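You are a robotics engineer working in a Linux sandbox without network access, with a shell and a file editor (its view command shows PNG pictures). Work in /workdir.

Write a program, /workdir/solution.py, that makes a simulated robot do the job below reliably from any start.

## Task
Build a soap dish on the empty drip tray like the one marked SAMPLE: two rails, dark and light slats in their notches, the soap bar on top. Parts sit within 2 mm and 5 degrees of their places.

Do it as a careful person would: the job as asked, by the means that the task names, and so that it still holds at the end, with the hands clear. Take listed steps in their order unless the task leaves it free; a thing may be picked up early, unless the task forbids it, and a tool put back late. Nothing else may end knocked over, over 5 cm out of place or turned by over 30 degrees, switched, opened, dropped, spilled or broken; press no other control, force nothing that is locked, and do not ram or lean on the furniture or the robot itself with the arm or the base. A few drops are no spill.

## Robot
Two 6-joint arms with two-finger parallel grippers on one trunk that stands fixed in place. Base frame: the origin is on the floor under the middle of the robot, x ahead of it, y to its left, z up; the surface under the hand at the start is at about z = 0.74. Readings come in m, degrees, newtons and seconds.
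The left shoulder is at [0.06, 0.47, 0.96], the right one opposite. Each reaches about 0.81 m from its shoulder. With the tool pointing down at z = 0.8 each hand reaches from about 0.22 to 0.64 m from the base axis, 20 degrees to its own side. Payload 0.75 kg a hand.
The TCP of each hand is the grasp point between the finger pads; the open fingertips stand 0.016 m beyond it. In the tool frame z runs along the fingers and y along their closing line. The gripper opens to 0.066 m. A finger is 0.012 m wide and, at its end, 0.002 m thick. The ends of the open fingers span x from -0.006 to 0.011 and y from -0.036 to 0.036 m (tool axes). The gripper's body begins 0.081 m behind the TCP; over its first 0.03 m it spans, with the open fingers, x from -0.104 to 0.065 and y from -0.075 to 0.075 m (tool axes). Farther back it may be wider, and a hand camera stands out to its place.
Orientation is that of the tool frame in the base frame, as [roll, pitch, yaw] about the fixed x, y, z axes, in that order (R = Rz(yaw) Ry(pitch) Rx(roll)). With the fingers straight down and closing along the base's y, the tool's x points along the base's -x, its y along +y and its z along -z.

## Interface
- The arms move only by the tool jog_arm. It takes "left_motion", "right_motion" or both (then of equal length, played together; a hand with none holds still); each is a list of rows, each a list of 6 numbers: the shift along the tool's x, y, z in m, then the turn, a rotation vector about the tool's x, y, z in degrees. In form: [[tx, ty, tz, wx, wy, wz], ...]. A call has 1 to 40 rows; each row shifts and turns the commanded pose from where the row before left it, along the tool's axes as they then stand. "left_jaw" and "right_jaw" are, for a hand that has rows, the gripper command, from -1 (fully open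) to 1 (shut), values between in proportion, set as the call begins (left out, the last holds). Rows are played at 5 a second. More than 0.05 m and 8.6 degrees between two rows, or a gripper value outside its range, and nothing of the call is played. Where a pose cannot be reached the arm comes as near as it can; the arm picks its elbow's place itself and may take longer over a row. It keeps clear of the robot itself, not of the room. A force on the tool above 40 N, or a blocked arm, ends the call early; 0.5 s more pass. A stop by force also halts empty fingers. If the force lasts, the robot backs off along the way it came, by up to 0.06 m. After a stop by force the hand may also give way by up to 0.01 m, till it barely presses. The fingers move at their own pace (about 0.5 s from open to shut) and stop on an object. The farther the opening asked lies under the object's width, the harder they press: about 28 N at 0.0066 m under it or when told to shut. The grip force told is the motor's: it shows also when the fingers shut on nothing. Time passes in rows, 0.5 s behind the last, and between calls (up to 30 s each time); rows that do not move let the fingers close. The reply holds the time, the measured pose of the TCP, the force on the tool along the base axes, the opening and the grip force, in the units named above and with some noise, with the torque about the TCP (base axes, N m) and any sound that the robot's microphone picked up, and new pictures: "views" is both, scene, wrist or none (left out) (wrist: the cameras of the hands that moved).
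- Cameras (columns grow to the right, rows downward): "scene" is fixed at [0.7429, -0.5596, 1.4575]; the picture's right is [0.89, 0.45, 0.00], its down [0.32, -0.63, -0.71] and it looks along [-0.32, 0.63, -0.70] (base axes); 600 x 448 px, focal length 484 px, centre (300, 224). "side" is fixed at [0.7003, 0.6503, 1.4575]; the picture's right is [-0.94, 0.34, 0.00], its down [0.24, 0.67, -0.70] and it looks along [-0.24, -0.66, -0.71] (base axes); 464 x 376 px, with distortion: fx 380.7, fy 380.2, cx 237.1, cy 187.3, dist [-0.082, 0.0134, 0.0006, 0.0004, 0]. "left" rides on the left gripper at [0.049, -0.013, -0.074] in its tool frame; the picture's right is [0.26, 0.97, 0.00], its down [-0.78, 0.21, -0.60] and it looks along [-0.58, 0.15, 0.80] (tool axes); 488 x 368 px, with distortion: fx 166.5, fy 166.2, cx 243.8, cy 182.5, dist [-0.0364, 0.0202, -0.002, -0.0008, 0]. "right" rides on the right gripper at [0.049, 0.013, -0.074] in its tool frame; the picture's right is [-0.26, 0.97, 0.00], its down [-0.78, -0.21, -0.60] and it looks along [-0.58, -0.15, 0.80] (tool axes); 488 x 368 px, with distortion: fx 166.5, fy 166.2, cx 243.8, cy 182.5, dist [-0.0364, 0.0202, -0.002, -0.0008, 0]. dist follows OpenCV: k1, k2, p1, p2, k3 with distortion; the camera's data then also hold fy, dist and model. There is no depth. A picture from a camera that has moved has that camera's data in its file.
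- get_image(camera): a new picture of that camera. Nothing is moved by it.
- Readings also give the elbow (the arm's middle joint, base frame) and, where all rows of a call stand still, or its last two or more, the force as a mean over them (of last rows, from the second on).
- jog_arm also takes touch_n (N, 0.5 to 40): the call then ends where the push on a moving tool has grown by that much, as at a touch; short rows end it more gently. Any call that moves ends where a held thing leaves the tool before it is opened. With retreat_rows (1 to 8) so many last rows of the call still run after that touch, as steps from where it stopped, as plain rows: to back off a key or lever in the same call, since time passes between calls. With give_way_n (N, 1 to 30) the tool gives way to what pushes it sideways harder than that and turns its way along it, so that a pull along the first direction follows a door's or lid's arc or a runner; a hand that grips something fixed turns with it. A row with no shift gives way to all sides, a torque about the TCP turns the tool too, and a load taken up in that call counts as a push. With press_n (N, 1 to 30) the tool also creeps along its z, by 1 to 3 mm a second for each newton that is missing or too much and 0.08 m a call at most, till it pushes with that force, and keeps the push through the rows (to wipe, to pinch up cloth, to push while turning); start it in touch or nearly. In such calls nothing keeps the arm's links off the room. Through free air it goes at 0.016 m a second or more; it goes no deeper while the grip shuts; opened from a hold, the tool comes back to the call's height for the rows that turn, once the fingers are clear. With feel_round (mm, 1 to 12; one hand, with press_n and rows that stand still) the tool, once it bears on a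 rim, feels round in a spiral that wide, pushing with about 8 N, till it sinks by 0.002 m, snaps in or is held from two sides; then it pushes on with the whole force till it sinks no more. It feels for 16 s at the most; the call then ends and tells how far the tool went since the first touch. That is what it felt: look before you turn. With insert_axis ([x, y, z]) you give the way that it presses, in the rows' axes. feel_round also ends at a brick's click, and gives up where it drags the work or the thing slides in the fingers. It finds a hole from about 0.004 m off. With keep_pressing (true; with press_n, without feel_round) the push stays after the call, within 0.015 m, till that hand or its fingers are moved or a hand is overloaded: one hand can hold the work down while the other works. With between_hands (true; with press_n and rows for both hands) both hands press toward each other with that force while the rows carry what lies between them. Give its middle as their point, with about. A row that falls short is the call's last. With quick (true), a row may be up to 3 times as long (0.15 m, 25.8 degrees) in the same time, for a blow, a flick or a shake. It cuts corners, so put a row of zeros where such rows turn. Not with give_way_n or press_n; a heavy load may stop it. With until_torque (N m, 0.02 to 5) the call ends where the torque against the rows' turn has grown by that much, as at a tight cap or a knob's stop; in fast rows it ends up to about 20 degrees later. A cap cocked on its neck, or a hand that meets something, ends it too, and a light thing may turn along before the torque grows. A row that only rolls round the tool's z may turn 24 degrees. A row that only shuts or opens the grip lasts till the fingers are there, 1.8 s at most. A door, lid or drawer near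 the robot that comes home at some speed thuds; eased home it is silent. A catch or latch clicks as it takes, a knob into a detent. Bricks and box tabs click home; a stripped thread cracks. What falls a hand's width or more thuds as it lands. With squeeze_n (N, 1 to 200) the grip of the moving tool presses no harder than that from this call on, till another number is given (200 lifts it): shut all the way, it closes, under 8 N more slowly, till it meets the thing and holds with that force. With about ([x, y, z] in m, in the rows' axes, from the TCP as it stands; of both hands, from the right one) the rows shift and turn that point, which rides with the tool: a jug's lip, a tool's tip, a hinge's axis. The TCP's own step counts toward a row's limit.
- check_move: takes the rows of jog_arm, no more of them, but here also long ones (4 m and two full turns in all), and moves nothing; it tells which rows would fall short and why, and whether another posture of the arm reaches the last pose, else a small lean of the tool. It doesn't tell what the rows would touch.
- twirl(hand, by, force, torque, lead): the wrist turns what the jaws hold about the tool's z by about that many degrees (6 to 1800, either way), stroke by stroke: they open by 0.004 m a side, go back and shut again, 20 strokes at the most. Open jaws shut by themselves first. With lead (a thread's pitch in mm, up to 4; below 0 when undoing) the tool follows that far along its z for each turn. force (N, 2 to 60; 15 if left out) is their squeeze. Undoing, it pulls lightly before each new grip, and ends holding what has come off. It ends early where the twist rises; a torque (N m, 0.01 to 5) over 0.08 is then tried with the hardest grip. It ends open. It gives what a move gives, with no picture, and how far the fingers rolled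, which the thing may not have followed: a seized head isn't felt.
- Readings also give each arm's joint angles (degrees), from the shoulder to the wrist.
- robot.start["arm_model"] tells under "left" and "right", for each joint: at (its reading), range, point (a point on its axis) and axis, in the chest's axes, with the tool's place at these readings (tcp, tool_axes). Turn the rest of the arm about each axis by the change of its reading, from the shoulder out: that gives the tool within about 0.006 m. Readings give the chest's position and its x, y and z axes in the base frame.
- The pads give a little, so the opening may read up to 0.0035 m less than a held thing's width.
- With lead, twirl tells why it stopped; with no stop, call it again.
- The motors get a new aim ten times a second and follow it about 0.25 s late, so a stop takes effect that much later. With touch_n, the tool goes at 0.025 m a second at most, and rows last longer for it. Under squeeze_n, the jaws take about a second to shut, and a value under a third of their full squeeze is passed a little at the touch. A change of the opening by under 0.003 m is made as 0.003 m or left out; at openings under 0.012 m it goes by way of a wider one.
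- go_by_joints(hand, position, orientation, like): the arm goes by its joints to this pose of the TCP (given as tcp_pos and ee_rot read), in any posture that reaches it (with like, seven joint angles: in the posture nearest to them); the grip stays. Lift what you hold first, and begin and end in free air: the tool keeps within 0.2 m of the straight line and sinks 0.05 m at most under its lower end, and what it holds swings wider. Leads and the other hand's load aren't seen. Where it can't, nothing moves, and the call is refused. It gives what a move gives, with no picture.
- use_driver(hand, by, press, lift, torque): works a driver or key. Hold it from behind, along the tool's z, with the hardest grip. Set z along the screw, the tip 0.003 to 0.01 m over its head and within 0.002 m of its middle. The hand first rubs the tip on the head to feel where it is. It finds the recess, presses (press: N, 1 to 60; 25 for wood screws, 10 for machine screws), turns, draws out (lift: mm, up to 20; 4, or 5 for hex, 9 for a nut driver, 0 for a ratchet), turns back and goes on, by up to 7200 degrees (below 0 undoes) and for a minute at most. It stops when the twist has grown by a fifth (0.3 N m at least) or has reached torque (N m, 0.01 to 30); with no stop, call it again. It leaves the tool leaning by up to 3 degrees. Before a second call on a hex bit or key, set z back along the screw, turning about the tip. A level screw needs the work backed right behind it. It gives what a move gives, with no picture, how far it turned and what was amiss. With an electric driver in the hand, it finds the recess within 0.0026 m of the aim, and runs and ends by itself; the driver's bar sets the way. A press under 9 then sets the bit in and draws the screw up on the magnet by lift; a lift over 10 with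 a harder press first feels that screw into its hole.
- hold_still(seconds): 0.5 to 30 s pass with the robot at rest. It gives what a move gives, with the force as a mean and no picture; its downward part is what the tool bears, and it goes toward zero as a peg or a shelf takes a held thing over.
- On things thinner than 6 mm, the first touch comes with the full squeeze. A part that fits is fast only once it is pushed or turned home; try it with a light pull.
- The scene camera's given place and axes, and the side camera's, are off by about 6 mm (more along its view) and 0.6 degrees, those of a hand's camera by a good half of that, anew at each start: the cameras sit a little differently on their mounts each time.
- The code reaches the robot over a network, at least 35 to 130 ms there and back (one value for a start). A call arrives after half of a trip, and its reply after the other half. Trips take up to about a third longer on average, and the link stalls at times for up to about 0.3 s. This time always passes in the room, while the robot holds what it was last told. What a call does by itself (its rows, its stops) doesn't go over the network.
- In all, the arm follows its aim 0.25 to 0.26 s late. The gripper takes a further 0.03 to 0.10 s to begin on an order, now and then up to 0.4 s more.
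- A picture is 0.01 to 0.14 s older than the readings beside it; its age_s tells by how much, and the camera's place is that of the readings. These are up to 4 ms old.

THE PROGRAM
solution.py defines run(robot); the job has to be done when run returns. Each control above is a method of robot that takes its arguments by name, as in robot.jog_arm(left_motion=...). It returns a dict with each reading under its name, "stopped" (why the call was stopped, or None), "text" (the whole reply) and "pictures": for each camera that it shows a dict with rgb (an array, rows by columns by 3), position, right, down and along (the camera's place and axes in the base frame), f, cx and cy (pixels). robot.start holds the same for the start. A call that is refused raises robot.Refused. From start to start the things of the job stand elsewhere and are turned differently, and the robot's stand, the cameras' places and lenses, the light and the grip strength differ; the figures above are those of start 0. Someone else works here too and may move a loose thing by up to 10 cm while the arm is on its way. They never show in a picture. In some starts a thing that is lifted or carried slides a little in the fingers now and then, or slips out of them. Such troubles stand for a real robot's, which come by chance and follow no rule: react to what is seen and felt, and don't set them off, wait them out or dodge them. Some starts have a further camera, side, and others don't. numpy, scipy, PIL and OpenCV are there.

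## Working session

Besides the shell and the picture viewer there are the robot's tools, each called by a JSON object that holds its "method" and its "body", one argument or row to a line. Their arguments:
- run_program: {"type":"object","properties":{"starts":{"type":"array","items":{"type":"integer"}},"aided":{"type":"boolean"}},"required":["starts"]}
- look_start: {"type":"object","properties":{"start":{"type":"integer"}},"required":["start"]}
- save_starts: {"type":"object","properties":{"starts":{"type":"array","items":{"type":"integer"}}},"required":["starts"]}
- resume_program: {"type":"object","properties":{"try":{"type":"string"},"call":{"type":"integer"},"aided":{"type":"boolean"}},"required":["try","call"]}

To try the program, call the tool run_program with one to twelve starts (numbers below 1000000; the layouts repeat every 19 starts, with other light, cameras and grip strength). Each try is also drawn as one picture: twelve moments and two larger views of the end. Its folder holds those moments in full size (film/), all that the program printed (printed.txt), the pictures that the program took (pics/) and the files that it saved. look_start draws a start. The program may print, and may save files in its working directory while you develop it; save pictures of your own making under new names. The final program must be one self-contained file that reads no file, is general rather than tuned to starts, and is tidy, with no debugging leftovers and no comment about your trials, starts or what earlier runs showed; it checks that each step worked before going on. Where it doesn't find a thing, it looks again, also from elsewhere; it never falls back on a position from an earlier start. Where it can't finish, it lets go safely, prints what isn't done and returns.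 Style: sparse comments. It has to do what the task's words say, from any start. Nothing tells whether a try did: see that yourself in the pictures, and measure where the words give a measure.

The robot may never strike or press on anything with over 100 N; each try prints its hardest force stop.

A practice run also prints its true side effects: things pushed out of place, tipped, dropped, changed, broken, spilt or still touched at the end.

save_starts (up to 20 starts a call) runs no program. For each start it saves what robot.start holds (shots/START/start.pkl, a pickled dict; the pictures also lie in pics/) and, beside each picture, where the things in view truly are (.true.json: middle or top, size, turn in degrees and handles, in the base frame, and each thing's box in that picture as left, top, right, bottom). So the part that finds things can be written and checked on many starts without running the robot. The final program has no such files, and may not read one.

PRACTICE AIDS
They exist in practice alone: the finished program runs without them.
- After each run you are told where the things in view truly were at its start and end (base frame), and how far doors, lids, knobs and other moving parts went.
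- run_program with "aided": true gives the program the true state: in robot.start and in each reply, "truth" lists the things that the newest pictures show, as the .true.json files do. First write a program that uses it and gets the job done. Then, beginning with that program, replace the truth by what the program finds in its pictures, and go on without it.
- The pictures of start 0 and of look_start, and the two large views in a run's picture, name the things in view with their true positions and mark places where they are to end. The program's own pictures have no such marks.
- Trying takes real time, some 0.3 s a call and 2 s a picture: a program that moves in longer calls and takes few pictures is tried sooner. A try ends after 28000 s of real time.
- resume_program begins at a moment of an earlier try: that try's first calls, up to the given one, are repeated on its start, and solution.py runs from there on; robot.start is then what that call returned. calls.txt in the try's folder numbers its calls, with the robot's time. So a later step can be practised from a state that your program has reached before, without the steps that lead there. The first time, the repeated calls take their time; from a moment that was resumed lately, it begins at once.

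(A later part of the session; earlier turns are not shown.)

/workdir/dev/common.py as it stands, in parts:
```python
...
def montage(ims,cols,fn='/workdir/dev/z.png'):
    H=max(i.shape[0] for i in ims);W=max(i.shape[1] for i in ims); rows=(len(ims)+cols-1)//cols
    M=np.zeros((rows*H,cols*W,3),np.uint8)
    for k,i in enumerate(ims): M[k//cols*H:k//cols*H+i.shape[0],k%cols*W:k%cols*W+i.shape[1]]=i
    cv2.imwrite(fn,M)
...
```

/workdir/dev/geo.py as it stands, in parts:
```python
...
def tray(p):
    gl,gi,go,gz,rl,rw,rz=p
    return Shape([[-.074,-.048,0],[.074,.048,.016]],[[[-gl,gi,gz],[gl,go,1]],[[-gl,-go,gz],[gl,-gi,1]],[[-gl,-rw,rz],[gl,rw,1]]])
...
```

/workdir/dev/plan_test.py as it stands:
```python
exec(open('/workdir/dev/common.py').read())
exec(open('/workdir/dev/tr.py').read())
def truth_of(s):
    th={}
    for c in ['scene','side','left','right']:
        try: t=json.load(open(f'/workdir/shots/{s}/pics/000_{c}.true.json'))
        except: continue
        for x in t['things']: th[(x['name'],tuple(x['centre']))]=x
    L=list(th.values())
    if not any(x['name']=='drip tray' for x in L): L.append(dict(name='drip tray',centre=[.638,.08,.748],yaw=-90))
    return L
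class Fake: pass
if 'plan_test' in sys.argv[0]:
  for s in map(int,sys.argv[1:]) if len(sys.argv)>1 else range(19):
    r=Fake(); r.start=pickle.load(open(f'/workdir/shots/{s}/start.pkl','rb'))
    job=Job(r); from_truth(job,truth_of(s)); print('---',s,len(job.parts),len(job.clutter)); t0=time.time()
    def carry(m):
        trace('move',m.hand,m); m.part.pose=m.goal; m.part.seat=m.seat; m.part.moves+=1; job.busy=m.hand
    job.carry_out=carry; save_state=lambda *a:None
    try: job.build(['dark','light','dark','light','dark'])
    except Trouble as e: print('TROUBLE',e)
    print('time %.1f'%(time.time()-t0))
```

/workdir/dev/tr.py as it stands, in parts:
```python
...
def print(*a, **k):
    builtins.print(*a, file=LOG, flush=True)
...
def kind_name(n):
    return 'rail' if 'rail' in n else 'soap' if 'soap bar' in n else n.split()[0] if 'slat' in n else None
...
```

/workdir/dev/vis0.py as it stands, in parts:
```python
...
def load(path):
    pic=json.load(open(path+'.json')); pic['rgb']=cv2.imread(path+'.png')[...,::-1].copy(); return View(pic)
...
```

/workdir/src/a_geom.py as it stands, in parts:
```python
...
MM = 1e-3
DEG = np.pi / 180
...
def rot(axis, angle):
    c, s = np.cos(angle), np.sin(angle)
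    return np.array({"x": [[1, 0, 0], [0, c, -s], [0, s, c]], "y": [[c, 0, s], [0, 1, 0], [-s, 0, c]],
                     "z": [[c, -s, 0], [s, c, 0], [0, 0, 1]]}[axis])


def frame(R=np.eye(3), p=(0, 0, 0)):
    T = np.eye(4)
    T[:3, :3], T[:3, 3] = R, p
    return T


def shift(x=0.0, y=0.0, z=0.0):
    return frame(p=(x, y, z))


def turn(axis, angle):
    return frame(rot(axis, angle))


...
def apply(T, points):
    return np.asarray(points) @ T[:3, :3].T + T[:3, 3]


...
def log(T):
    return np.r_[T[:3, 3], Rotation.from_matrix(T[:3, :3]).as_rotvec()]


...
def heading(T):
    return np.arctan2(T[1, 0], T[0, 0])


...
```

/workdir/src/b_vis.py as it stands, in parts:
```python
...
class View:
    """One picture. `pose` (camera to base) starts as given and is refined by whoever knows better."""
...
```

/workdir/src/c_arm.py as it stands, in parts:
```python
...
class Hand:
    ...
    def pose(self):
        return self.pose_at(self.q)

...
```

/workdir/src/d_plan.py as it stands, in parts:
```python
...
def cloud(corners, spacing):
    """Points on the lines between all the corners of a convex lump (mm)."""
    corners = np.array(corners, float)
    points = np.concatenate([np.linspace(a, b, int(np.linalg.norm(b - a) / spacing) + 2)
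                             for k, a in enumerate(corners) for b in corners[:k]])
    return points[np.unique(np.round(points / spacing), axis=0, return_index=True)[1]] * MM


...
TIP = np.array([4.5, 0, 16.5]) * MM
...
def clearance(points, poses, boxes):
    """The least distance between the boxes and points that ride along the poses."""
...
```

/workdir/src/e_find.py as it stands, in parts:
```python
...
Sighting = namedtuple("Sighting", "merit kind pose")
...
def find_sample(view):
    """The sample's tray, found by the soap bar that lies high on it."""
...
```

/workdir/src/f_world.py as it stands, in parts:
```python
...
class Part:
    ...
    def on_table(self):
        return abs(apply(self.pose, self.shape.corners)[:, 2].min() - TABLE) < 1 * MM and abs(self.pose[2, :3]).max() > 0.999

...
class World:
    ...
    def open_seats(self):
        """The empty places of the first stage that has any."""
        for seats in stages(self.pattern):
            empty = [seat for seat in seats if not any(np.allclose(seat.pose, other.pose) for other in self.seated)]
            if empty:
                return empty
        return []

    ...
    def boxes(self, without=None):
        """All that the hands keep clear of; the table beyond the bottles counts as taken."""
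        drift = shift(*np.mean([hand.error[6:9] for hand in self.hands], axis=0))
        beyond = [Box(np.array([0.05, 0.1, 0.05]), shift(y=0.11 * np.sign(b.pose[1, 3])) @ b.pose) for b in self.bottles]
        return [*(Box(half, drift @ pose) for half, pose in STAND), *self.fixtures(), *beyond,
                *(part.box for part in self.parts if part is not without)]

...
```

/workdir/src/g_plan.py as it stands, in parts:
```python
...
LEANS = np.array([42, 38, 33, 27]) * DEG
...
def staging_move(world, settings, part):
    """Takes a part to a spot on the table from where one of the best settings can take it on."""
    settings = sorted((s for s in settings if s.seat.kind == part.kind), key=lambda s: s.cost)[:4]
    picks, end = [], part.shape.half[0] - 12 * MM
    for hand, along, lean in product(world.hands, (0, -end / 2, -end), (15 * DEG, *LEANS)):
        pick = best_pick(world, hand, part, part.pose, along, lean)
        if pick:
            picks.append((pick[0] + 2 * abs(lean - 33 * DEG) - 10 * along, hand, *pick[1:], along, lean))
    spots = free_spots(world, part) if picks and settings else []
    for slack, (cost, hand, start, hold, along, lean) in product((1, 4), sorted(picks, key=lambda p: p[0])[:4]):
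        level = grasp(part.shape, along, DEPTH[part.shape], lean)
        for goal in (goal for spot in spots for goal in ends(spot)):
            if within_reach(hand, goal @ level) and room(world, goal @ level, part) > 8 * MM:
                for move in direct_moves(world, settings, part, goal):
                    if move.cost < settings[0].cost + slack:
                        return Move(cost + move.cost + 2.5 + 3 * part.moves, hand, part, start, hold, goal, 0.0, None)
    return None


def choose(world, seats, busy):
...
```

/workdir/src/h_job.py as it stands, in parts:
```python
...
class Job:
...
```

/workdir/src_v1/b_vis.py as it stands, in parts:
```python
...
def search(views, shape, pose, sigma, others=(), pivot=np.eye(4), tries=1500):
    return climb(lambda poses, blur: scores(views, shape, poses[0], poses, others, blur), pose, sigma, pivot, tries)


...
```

```bash
cd /workdir && cat dev/common.py | head -40; python - <<'E'
import glob,re
for r in sorted(glob.glob('runs/01[6-9]_start*')+glob.glob('runs/02*_start*')):
    try: L=open(r+'/log.txt',errors='ignore').read().split('\n')
    except: continue
    held=False;n=0;k=0
    for l in L:
        if l.startswith('MOVE'): held=False;k=0
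        if l.startswith('  shut'): held=True;k=0;n+=1
        if held and l.startswith('  held'):
            k+=1
            m=re.search(r'change \[([^\]]*)\]',l); v=list(map(float,m.group(1).split()))
            if (k>1 and (max(abs(v[0]),abs(v[2]))>1.8 or abs(v[4])>2.5)) or (k==1 and (abs(v[0])>3.5 or abs(v[2])>3 or abs(v[4])>5)): print(r[5:],k,re.sub(r'TRUE.* d ','d ',l)[:150])
    if n: print(r,n)
E
```

```text
import sys,pickle,json,time,glob,os
for f in sorted(glob.glob('/workdir/src/[%s]_*.py'%os.environ.get('SRC','a-z'))): exec(compile(open(f).read(),f,'exec'))
np.set_printoptions(precision=2,suppress=True,linewidth=170)
U=np.array([1e3]*3+[1/DEG]*3)
def draw(v,items,sc=2,box=None,mask=False):
    im=(255*(v.rgb[...,::-1]/255.)**0.8).astype(np.uint8)
    if mask: im[...,0]=np.where(v.blocked>0,np.minimum(im[...,0].astype(int)+70,255),im[...,0])
    im=cv2.resize(im,None,fx=sc,fy=sc,interpolation=cv2.INTER_CUBIC).copy()
    for i,(kd,T) in enumerate(items):
        P=visible(v,alone(kd),T,[x for k,x in enumerate(items) if k!=i],2).points
        for u in v.project(apply(T,P)): cv2.circle(im,tuple(((u+.5)*sc-.5).round().astype(int)),0 if sc<3 else 1,[(0,0,255),(0,255,255),(255,0,255),(0,255,0)][i%4],-1)
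    return im if box is None else im[box[1]*sc:box[3]*sc,box[0]*sc:box[2]*sc]
def montage(ims,cols,fn='/workdir/dev/z.png'):
    H=max(i.shape[0] for i in ims);W=max(i.shape[1] for i in ims); rows=(len(ims)+cols-1)//cols
    M=np.zeros((rows*H,cols*W,3),np.uint8)
    for k,i in enumerate(ims): M[k//cols*H:k//cols*H+i.shape[0],k%cols*W:k%cols*W+i.shape[1]]=i
    cv2.imwrite(fn,M)
def readpose(r,h): return frame(Rotation.from_euler('xyz',r[h+'_ee_rot'],degrees=True).as_matrix(),r[h+'_tcp_pos'])
runs/019_start3 1
021_start1 2   held rail agree 0.84 change [-2.4 -2.  -0.3 -0.3 -0.  -0.4] tip [-11.4   0.    4.4] lean 37.0 v019 d [-0.6 -0.3  0.1] 0.2
021_start1 2   held rail agree 0.78 change [ 1.  -0.2  2.5  0.  -0.5 -0.7] tip [-11.5  -0.1   2.6] lean 32.2 v045 d [-0.3 -0.   0.4] 0.1
runs/021_start1 2
021_start10 2   held rail agree 0.85 change [-1.  -0.6 -2.6  0.5  0.3  0.2] tip [-11.2   0.2   0.7] lean 38.2 v024 d [-0.2 -1.2 -0.8] 0.4
021_start10 4   held rail agree 0.85 change [-0.2 -0.   1.  -0.1 -2.7  0. ] tip [-13.9   0.1  -1.3] lean 34.2 v065 d [-0.4  0.   0.4] -0.4
runs/021_start10 8
021_start3 2   held rail agree 0.82 change [-2.6 -2.7 -0.4 -0.2  0.2 -0.6] tip [-11.1  -0.1   4.2] lean 42.1 v019 d [-0.  -0.7 -0.3] 0.5
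021_start3 2   held rail agree 0.70 change [ 0.3  1.4  3.   0.3 -0.1  0.6] tip [-11.6   0.3   3.9] lean 37.5 v047 d [0.1 0.4 0.5] -0.2
runs/021_start3 2
021_start4 4   held rail agree 0.87 change [-0.9  0.3  2.7  0.3 -1.3  0.1] tip [-10.1  -0.    2.3] lean 37.3 v060 d [ 0.8 -0.9  0.6] 0.4
runs/021_start4 2
022_start1 2   held rail agree 0.79 change [-2.7 -1.6 -0.4 -0.2  0.3 -0.4] tip [-10.9   0.    3.8] lean 37.3 v019 d [ 0.1 -0.9 -0.3] 0.5
022_start1 2   held rail agree 0.82 change [ 1.  -0.8  2.2  0.1 -0.5 -0.4] tip [-10.7   0.3   4.1] lean 32.5 v028 d [ 0.1 -0.7  1.1] -0.3
022_start1 4   held dark agree 0.93 change [-0.2 -0.  -2.2 -0.3  0.3  0. ] tip [ -8.6 -23.3  36.8] lean 6.0 v041 d [ 0.8 -0.  -2.2] 0.0
runs/022_start1 10
022_start10 2   held rail agree 0.81 change [-0.6 -0.6 -3.   0.3  0.3 -0.1] tip [-10.    0.2   3. ] lean 37.9 v023 d [ 0.1 -0.7 -0.7] -0.5
runs/022_start10 8
022_start3 2   held rail agree 0.85 change [-2.2 -1.9 -2.7 -0.2  4.5 -0.7] tip [-11.5  -0.1   6.2] lean 46.8 v022 d [ 0.3 -0.4  0.6] 0.4
022_start3 2   held dark agree 0.95 change [ 0.3 -0.1 -2.1  0.   0.3  0.2] tip [2.9 0.  1. ] lean 37.8 v049 d [ 0.9 -0.6 -0.5] 0.4
022_start3 2   held dark agree 0.82 change [-0.8 -0.1 -2.3  0.1  1.4 -0.1] tip [1.9 0.2 5. ] lean 38.5 v072 d [-0.1  0.   0.5] 0.8
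022_start3 2   held light agree 0.94 change [-3.5 -0.6 -0.9  0.2 -0.2  0.2] tip [ 1.   0.3 -1.4] lean 28.3 v114 d [ 1.1  0.1 -0.7] -0.9
022_start3 4   held light agree 0.61 change [ 0.1  0.9 -2.1 -0.1  0.1  0. ] tip [-10.1  31.1  44.5] lean 6.9 v118 d [ 1.1 -0.1 -4.1] 0.0
runs/022_start3 7
022_start4 4   held dark agree 0.94 change [-0.4  0.4 -2.1 -0.4  0.5  0. ] tip [ -7.6 -22.5  39.9] lean 7.7 v041 d [-0.4  1.4 -2.1] 0.0
runs/022_start4 8
023_start2 2   held rail agree 0.84 change [-2.1 -1.1 -1.3 -0.4 -0.1 -0.1] tip [-36.4  -0.3   3.4] lean 32.6 v029 d [ 0.4 -0.9  0.9] -0.0
023_start2 2   held dark agree 0.77 change [-0.5 -0.5 -2.9 -0.1  2.5 -0.2] tip [0.9 0.1 3.4] lean 40.5 v039 d [-0.4 -0.9  1. ] 0.5
023_start2 2   held light agree 0.92 change [ 0.   0.2 -1.3 -0.   2.8  0.1] tip [-32.6   0.3   3. ] lean 40.0 v072 d [ 1.  -0.6 -2.6] 0.5
023_start2 2   held light agree 1.00 change [ 0.5  0.2 -2.  -0.   0.7 -0. ] tip [ 1.6 -0.3  1.4] lean 38.5 v091 d [ 0.7  0.3 -2. ] 0.2
023_start2 2   held soap agree 0.90 change [-3.3 -0.  -0.8  0.2 -2.1 -0.1] tip [-12.2  -0.    2.3] lean 40.3 v101 d [ 0.3 -0.1 -0.3] -0.7
023_start2 1   held soap agree 0.90 change [ 0.6 -1.2  3.9 -9.4 -1.  -0. ] tip [-11.6  -0.3  -0.9] lean 37.2 v134 d [ 0.2 -0.3 -0.9] -0.3
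023_start2 1   held soap agree 0.87 change [ 0.4 -0.3  4.6 -9.8 -2.4  0.3] tip [ 0.7 -0.2 -0.3] lean 35.8 v149 d [ 0.4  0.5 -1.8] 0.6
023_start2 4   held soap agree 0.81 change [ 0.   0.1 -4.6 -0.1  0.7 -0.2] tip [ 0.7 -0.1  3.9] lean 37.7 v155 d [ 1.1 -0.1  0.3] -0.2
runs/023_start2 14
023_start3 2   held light agree 0.97 change [-0.8  0.  -2.5  0.1 -0.4  0.1] tip [0.2 0.4 2.3] lean 26.5 v087 d [ 1.8 -0.2 -2.7] -0.5
runs/023_start3 12
runs/023_start5 1
runs/023_start6 10
023_start7 2   held dark agree 0.78 change [ 0.   0.1 -2.2 -0.1  0.8  0.2] tip [ 2.4 -0.1  2.6] lean 38.6 v049 d [ 0.1  0.3 -1.8] 0.6
runs/023_start7 9
023_start8 3   held dark agree 0.80 change [-0.8  0.3 -0.9  0.2  2.9  0.2] tip [ 3.1 -0.1  3.3] lean 41.9 v101 d [-0.5 -0.  -0.7] 0.5
runs/023_start8 9
```

```bash
cd /workdir && python - <<'E'
exec(open('/workdir/dev/plan_test.py').read().split("if 'plan_test'")[0])
from collections import defaultdict
D=defaultdict(list)
for s in range(19):
    L=truth_of(s); tr=[x for x in L if x['name']=='drip tray'][0]
    for x in L: D[x['name']].append((s,np.array(x['centre'])-tr['centre'],x.get('size'),x.get('yaw')))
for k,v in D.items():
    P=np.array([x[1] for x in v])*1e3; print(k,len(v),P.min(0),P.max(0),v[0][2],sorted(set(round(x[3] or 0) for x in v))[:5])
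ims=[cv2.resize(cv2.imread(f'shots/{s}/pics/000_scene.png'),None,fx=.8,fy=.8) for s in (5,9,12,16)]
montage(ims,2)
E
```

```text
(no output)
```

View /workdir/dev/z.png

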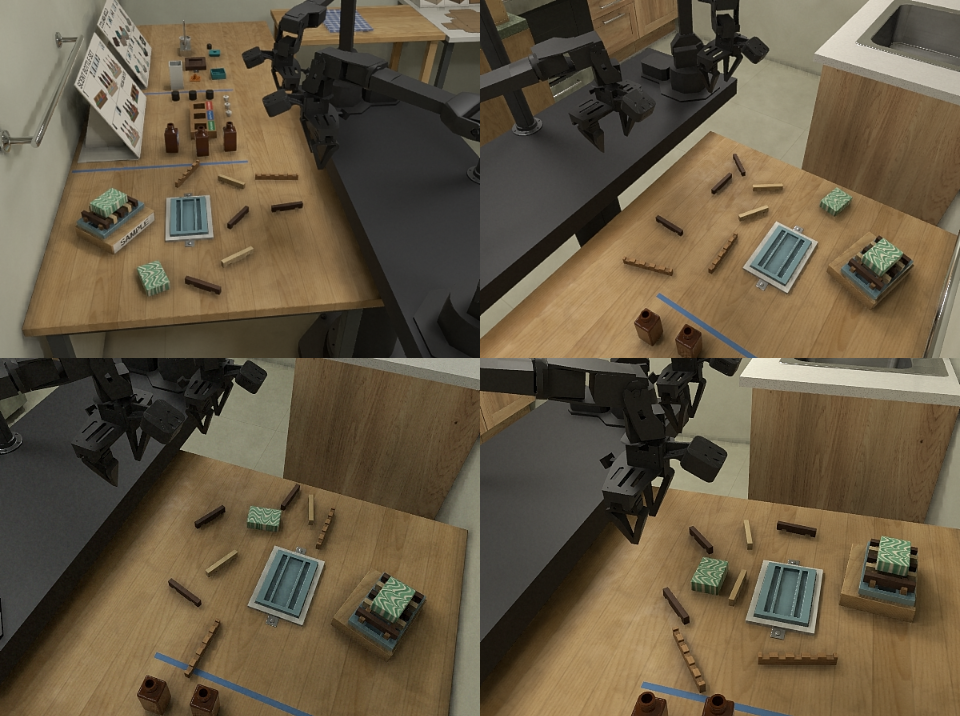

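```bash
cd /workdir && cut -c1-200 log.txt | tail -30; rm log.txt; sed -i "s/^LOG = .*/LOG = sys.stdout if 'cv2' in globals() and 'montage' in globals() else open('log.txt', 'a')/" dev/tr.py
```

```text
notched rail [0.413, -0.196, 0.75] 12.0
notched rail [0.495, -0.125, 0.75] 19.0
dark slat [0.286, 0.168, 0.749] -140.0
light slat [0.535, 0.298, 0.749] -156.0
dark slat [0.434, 0.002, 0.749] -81.0
light slat [0.335, 0.045, 0.749] 48.0
dark slat [0.405, 0.144, 0.749] -81.0
spearmint soap bar [0.664, 0.319, 0.752] 3.0
rosemary scent bottle [0.448, -0.255, 0.788] -87.0
drip tray [0.588, 0.08, 0.748] -90.0
spearmint scent bottle [0.538, -0.235, 0.788] -86.0
notched rail 38 [-281. -276.    2.] [ 39. 185.   2.] [0.128, 0.01, 0.02] [-172, -171, -165, -163, -150]
dark slat 57 [-302. -205.    1.] [ 27. 286.   1.] [0.088, 0.011, 0.018] [-180, -179, -172, -163, -147]
light slat 38 [-295. -229.    1.] [144. 268.   1.] [0.088, 0.011, 0.018] [-172, -156, -143, -135, -126]
spearmint soap bar 19 [-200.  -77.    4.] [137. 269.   4.] [0.078, 0.054, 0.024] [-155, -135, -104, -91, -79]
rosemary scent bottle 19 [-140. -335.   40.] [-140. -335.   40.] [0.04, 0.04, 0.096] [-87]
spearmint scent bottle 17 [ -50. -315.   40.] [ -50. -315.   40.] [0.04, 0.04, 0.096] [-86]
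drip tray 19 [0. 0. 0.] [0. 0. 0.] [0.148, 0.096, 0.016] [-90]
eucalyptus scent bottle 8 [  45. -345.   40.] [  45. -345.   40.] [0.04, 0.04, 0.096] [-96]
```

```bash
cd /workdir && cat > dev/pt.py <<'E'
# planner test: pt.py seed moved starts...
exec(open('/workdir/dev/plan_test.py').read().split("if 'plan_test'")[0])
cv2.setNumThreads(1)
def make(s,rng,moved):
    r=Fake(); r.start=pickle.load(open(f'/workdir/shots/{s}/start.pkl','rb')); job=Job(r); JOB[:]=[job]; w=job.world
    L=truth_of(s); tr=[x for x in L if x['name']=='drip tray'][0]; w.tray=frame(rot('z',-90*DEG),tr['centre'])
    w.sample=find_sample(View(r.start['pictures']['scene'])); w.tones=[[-.5],[.2],[-.5],[.2],[-.5]]
    w.bottles=[Sighting(1,'bottle',on_table(*(w.tray[:2,3]+np.array(o)*MM),0,.05)) for o in ((-140,-335),(-50,-315),(45,-345))]
    w.parts=[Part(2,kind_name(x['name']),frame(rot('z',x['yaw']*DEG),x['centre'])) for x in L if kind_name(x['name'])]
    for h in job.hands: h.error[6:8]=rng.normal(size=2)*5*MM*(moved>0)
    for k in rng.permutation(len(w.parts))[:moved]:
        p=w.parts[k]
        for _ in range(100):
            a=rng.uniform(0,7); d=rng.uniform(.05,.1); P=shift(d*np.cos(a),d*np.sin(a))@p.pose@turn('z',rng.uniform(-.5,.5))
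            o=(P-w.tray)[:2,3]
            if clearance(cloud(p.shape.corners/MM,8),[P],w.boxes(p))>15*MM and -.32<o[0]<.15 and -.28<o[1]<.3: p.pose=P; break
    return job
if 'pt.py' in sys.argv[0]:
  seed,moved=int(sys.argv[1]),int(sys.argv[2])
  for s in map(int,sys.argv[3:]) if len(sys.argv)>3 else range(19):
    job=make(s,np.random.default_rng(seed*100+s),moved); w=job.world; t0=time.time(); out=[]; busy=None
    try:
        while w.open_seats() and len(out)<25:
            m=choose(w,w.open_seats(),busy); busy=m.hand; tip=apply(m.hold,TIP); pr=abs(np.arcsin(m.hold[2,1])/DEG)
            out.append(m.part.kind[0]+('' if m.seat else '>%d/%d'%(round(tip[0]/MM),round(np.arcsin(m.hold[0,2])/DEG)))+('' if pr<12 else 'p%d'%pr)+('' if abs(m.roll)<15*DEG else 'r%d'%abs(m.roll/DEG)))
            m.part.pose,m.part.seat=m.goal,m.seat; m.part.moves+=1
    except Trouble as e: out.append('TROUBLE %s %s'%(e,[(((p.pose-w.tray)[:2,3]/MM).round().tolist(),round(heading(p.pose)/DEG)) for p in w.loose if p.kind in [x.kind for x in w.open_seats()]]))
    print(s,'%.0fs'%(time.time()-t0),*out,flush=True)
E
python - <<'E'
import sys; sys.path.insert(0,'/tmp'); from ed import *
sub('g_plan.py',"product(world.hands, (0, -end / 2, -end), (15 * DEG, *LEANS))","product(world.hands, (end / 2, 0, -end / 2, -end), np.array([0, 12, 24, 33, 42]) * DEG)")
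sub('g_plan.py',"2 * abs(lean - 33 * DEG) - 10 * along,","2 * abs(lean - 33 * DEG) + 10 * abs(along + 5 * MM),")
E
(OMP_NUM_THREADS=1 python dev/pt.py 0 0 0 1 2 3 4 5 6 7 8 9 > /tmp/a.txt &  OMP_NUM_THREADS=1 python dev/pt.py 0 0 10 11 12 13 14 15 16 17 18 > /tmp/b.txt; wait); cat /tmp/a.txt /tmp/b.txt
```

```text
0 3s r r>0/24 r d d d l l>0/12p23 l s
1 3s r r d l d l d>0/33 d s
2 5s r rr19 d d d>0/33 d l>-32/42 l l>0/0p19 l s>0/33 s
3 3s r r d d d l lp28 s
4 7s r rr19 d l d d>0/24 d l>16/33 l s>0/33 s
5 6s r r>0/0 rr19 l l d d d s>-14/33 s
6 2s r r d l d l d s
7 3s r rr19 l d d l d s>0/33 s
8 4s r rr19 d d l d l>0/33 l s>0/33 s
9 4s r r>0/33 rr22 d l d l d>16/24 dr16 s>0/12p14 s
10 4s r>0/33 r r>-26/33 r d l d l d s
11 3s r>0/33 r r>-26/33 r d l d l d s>-27/33 s
12 6s r r>-52/33 r d l d d>0/33 d l>0/33 l s
13 5s r rr19 l d l d d>16/33 d s>0/33 s
14 4s r r>26/24 rr19 l d d d l s>0/33 s
15 4s r r d l d l d>0/33 d s>0/33 s
16 4s r r d l d l>0/33 l d>0/33 d s
17 5s r r>0/12 rr19 l d d l d>0/33 d s>0/33 s
18 3s r r>0/33 r d d l d l s
```

```bash
cd /workdir && (for k in 1 2; do OMP_NUM_THREADS=1 python dev/pt.py $k 8; done > /tmp/a.txt &  for k in 3 4; do OMP_NUM_THREADS=1 python dev/pt.py $k 8; done > /tmp/b.txt; wait); cat /tmp/a.txt /tmp/b.txt | grep -c . ; cat /tmp/a.txt /tmp/b.txt | grep 'TROUBLE\|p[23]'
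```

```text
76
1 3s r rr17 l d d l d>-16/24p27 d s
5 5s r rr16 l d d d l s>-13/12p27 s
9 3s r r>0/33 rr20 d l d l dr17 sp20
0 3s r r>0/12p27 r d d d l l>-32/33p28 l s
2 5s r rr22 d d d>-16/33 d l>-32/0p24 l l>-32/33p27 l s
3 3s r r d d d l lp24 s
9 2s r r>0/33 rr22 d l d l dr16 sp28r16
11 3s r>0/33 r r>-52/33p35 r d l d l d s
0 3s r r>0/33 r l d d d l>16/12p32 l s
2 2s r rr19 d d d l TROUBLE no light part can be reached [([143.0, 130.0], -142)]
3 3s r rr17 d l d d l>16/12p20 l s
9 0s r TROUBLE no rail part can be reached [([-239.0, -266.0], 1)]
3 4s r r>0/33 r d d d lp19 l>0/24p24 l s
9 3s r r>0/24 rr22 d l d l d>0/33 dr17 s>-13/12p32 s
12 6s r r>-26/33 r d d l d>0/33 d l>-16/24p27 l s>0/33 s
```

```bash
cd /workdir && for r in runs/022_start1 runs/023_start[2367]; do echo == $r; awk '/^MOVE/{p=/soap.*SEAT/; if(p)print substr($0,index($0,"soap"),110)} p&&/step|seat soap|UNSEAT/{print substr($0,1,130)}' $r/log.txt | sed 's/F \[.*//' | tr -s ' ' | tr '\n' ';' | sed 's/;soap/\nsoap/g; s/ step //g'; echo; done
```

```text
== runs/022_start1
soap [-170.6 -79.9] right cost 0.0 along 0 lean 38 pickroll 0 SEAT [ 0. -0.] yaw 90 roll -7.6;[ 0.1 -0. 1.5] ;[ 0.5 -0.5 -0.4] ;
== runs/023_start2
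soap [-114.5 162. ] left cost 2.3 along -12 lean 42 pickroll 0 SEAT [ 0. -0.] yaw -90 roll 12.1;[0.3 0.4 2.6] ;[ 0.2 -0.3 -1. ] ; seat soap agree 0.83 [-0. -1.8 0. -0.1 0.1 -0.1] v108 TRUE [-3. 0. 40.] -90.0 tilt 0 d [1.2 0. 0. ] -0.1;UNSEATED soap
soap [-1.8 0. ] right cost 2.8 along -12 lean 38 pickroll 10 SEAT [ 0. -0.] yaw 90 roll -7.6;[-0.1 -0.2 1.5] ;[ 0.9 -0.4 -0.2] ;[-0.2 -0.4 1.8] ;[ 1.1 0.8 -0.1] ;[0.4 0.6 2. ] ;[ 1.1 0.1 -0.6] ;[-0.5 0.2 2.3] ;[ 0.7 -1.3 0.8] ; seat soap agree 0.73 [ 1.5 3. -0. -0. 0. 0.5] v128 TRUE [-4. 2. 40.] -89.0 tilt 0 d [ 1. -0.5 -0. ] -0.5; seat soap agree 0.85 [ 1.5 3. -0. -0. 0. 0.5] v129 TRUE [-4. 2. 40.] -89.0 tilt 0 d [ 1. -0.5 -0. ] -0.5;UNSEATED soap
soap [-3. 1.5] right cost 2.4 along -12 lean 38 pickroll 10 SEAT [ 0. -0.] yaw 90 roll -7.6;[-0.1 -0.1 1.1] ;[-0.4 -0.2 -0.8] ; seat soap agree 0.79 [-0.4 1.4 -0. 0. 0. 0.2] v143 TRUE [-2. 0. 40.] -90.0 tilt 0 d [ 0.6 -0.4 -0. ] 0.2; seat soap agree 0.91 [-0.4 1.4 -0. 0. 0. 0.2] v144 TRUE [-2. 0. 40.] -90.0 tilt 0 d [ 0.6 -0.4 -0. ] 0.2;UNSEATED soap
soap [-1.4 -0.5] right cost 2.9 along 0 lean 38 pickroll 10 SEAT [ 0. -0.] yaw 90 roll -10.6;[ 0.3 -0.3 4.6] ;[ 1.9 1.7 -0.5] ;[-0.7 0.7 1.6] ;[-0.2 0.2 -0.9] ;UNSEATED light; seat soap agree 0.80 [-0.3 1.2 -0. 0.1 0. -0.3] v160 TRUE [-2. 0. 40.] -90.0 tilt 0 d [ 0.8 -0.3 -0. ] -0.3;UNSEATED soap;
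== runs/023_start3
soap [-31.6 220.7] left cost 0.8 along 0 lean 38 pickroll 10 SEAT [0. 0.] yaw -90 roll 7.6;[-1.1 0.1 0.8] ;[ 2.1 -0. 0.1] ;[-0.1 -0.4 1.7] ;[ 0.9 -0.1 -0.3] ;[0.1 0.2 3.2] ;[ 1.5 0.7 -1.1] ;[ 0.5 -0. 2.6] ;[1. 3.6 0.1] ; seat soap agree 0.77 [ 0.2 2.9 -0. -0. 0. -0.1] v110 TRUE [ 3. 0. 40.] 90.0 tilt 0 d [-0.1 -0.2 -0. ] -0.1; seat soap agree 0.89 [ 0.2 2.9 -0. -0. 0. -0.1] v111 TRUE [ 3. 0. 40.] 90.0 tilt 0 d [-0.1 -0.2 -0. ] -0.1;UNSEATED soap
soap [ 2.9 -0.2] left cost 2.6 along 0 lean 38 pickroll -10 SEAT [0. 0.] yaw -90 roll 7.6;[ 0.2 -0.1 2. ] ;[ 0.3 -0.2 -3.1] ; seat soap agree 0.79 [ 0. -2.8 0. 0. 0. 0.1] v125 TRUE [-4. 0. 40.] 90.0 tilt 0 d [ 1.2 -0. 0. ] 0.1; seat soap agree 0.91 [ 0. -2.8 0. 0. 0. 0.1] v126 TRUE [-4. 0. 40.] 90.0 tilt 0 d [ 1.2 -0. 0. ] 0.1;UNSEATED soap
soap [-2.8 -0. ] left cost 1.1 along 0 lean 42 pickroll -5 SEAT [0. 0.] yaw -90 roll 6.1;[ 0.3 -0.2 1.1] ;[ 0.3 -0.4 -1.9] ; seat soap agree 0.74 [-0.2 -1.8 -0. 0. 0. 0. ] v140 TRUE [-3. 0. 40.] 90.0 tilt 0 d [ 1.2 0.2 -0. ] 0.0; seat soap agree 0.89 [-0. -2.1 -0. -1.2 -0.7 -0.4] v141 TRUE [-3. 0. 40.] 90.0 tilt 0 d [ 0.9 0. -0. ] -0.4;UNSEATED soap
soap [-2.1 0. ] left cost 1.4 along -12 lean 38 pickroll -5 SEAT [0. 0.] yaw -90 roll 4.6;[-0.3 0.1 0.5] ;[-0.1 2. 0.9] ;[ 0.5 -0.3 2. ] ;[ 1.6 2.1 -1.6] ;[-0.2 -0.1 1. ] ;[0.8 1.8 1.4] ;[0.4 0.2 1.7] ;[0.1 0.8 0.9] ; seat soap agree 0.75 [-0.1 -0.1 0. -0. 0. -0. ] v161 TRUE [-1. 0. 40.] 90.0 tilt 0 d [0.9 0.1 0. ] -0.0; seat soap agree 0.87 [-0.1 -0.1 0. -0. 0. -0. ] v162 TRUE [-1. 0. 40.] 90.0 tilt 0 d [0.9 0.1 0. ] -0.0;
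== runs/023_start6
soap [-173.6 269. ] left cost 0.0 along 0 lean 38 pickroll 0 SEAT [ 0. -0.] yaw -90 roll 7.6;[0.4 0. 0.7] ;[2.7 3.8 1.5] ;[-0.5 -0.3 0.6] ;[0.8 1.7 0.1] ;[ 1.1 -1.3 -0.2] ;[1.5 1.5 0.4] ;[-0.4 -1.8 -0.3] ;[ 0.5 0.9 -0.2] ; seat soap agree 0.77 [ 0.2 0.6 -0. -0.1 0. 0. ] v119 TRUE [ 1. 1. 40.] 90.0 tilt 0 d [-0.4 -1.2 -0. ] 0.0; seat soap agree 0.89 [ 0.2 0.6 -0. -0.1 0. 0. ] v120 TRUE [ 1. 1. 40.] 90.0 tilt 0 d [-0.4 -1.2 -0. ] 0.0;
== runs/023_start7
soap [-129.1 126.5] right cost 0.2 along 0 lean 38 pickroll -5 SEAT [-0. -0.] yaw 91 roll -9.1;[-0.1 -0.1 0.5] ;[ 1. 0.9 -0.1] ;[1. 0.9 4. ] ;[ 1.1 -0.2 -0.7] ;[-0.3 0.1 0.2] ;[0.8 1.6 1. ] ;[-0.4 -0.4 2.5] ;[ 0.6 0.2 -0. ] ; seat soap agree 0.78 [ 0.9 0.2 -0. -0. 0. 0.2] v106 TRUE [-1. 1. 40.] 90.0 tilt 0 d [ 0.8 -0.1 -0. ] 0.2; seat soap agree 0.90 [ 0.9 0.2 -0. -0. 0. 0.2] v107 TRUE [-1. 1. 40.] 90.0 tilt 0 d [ 0.8 -0.1 -0. ] 0.2;
```

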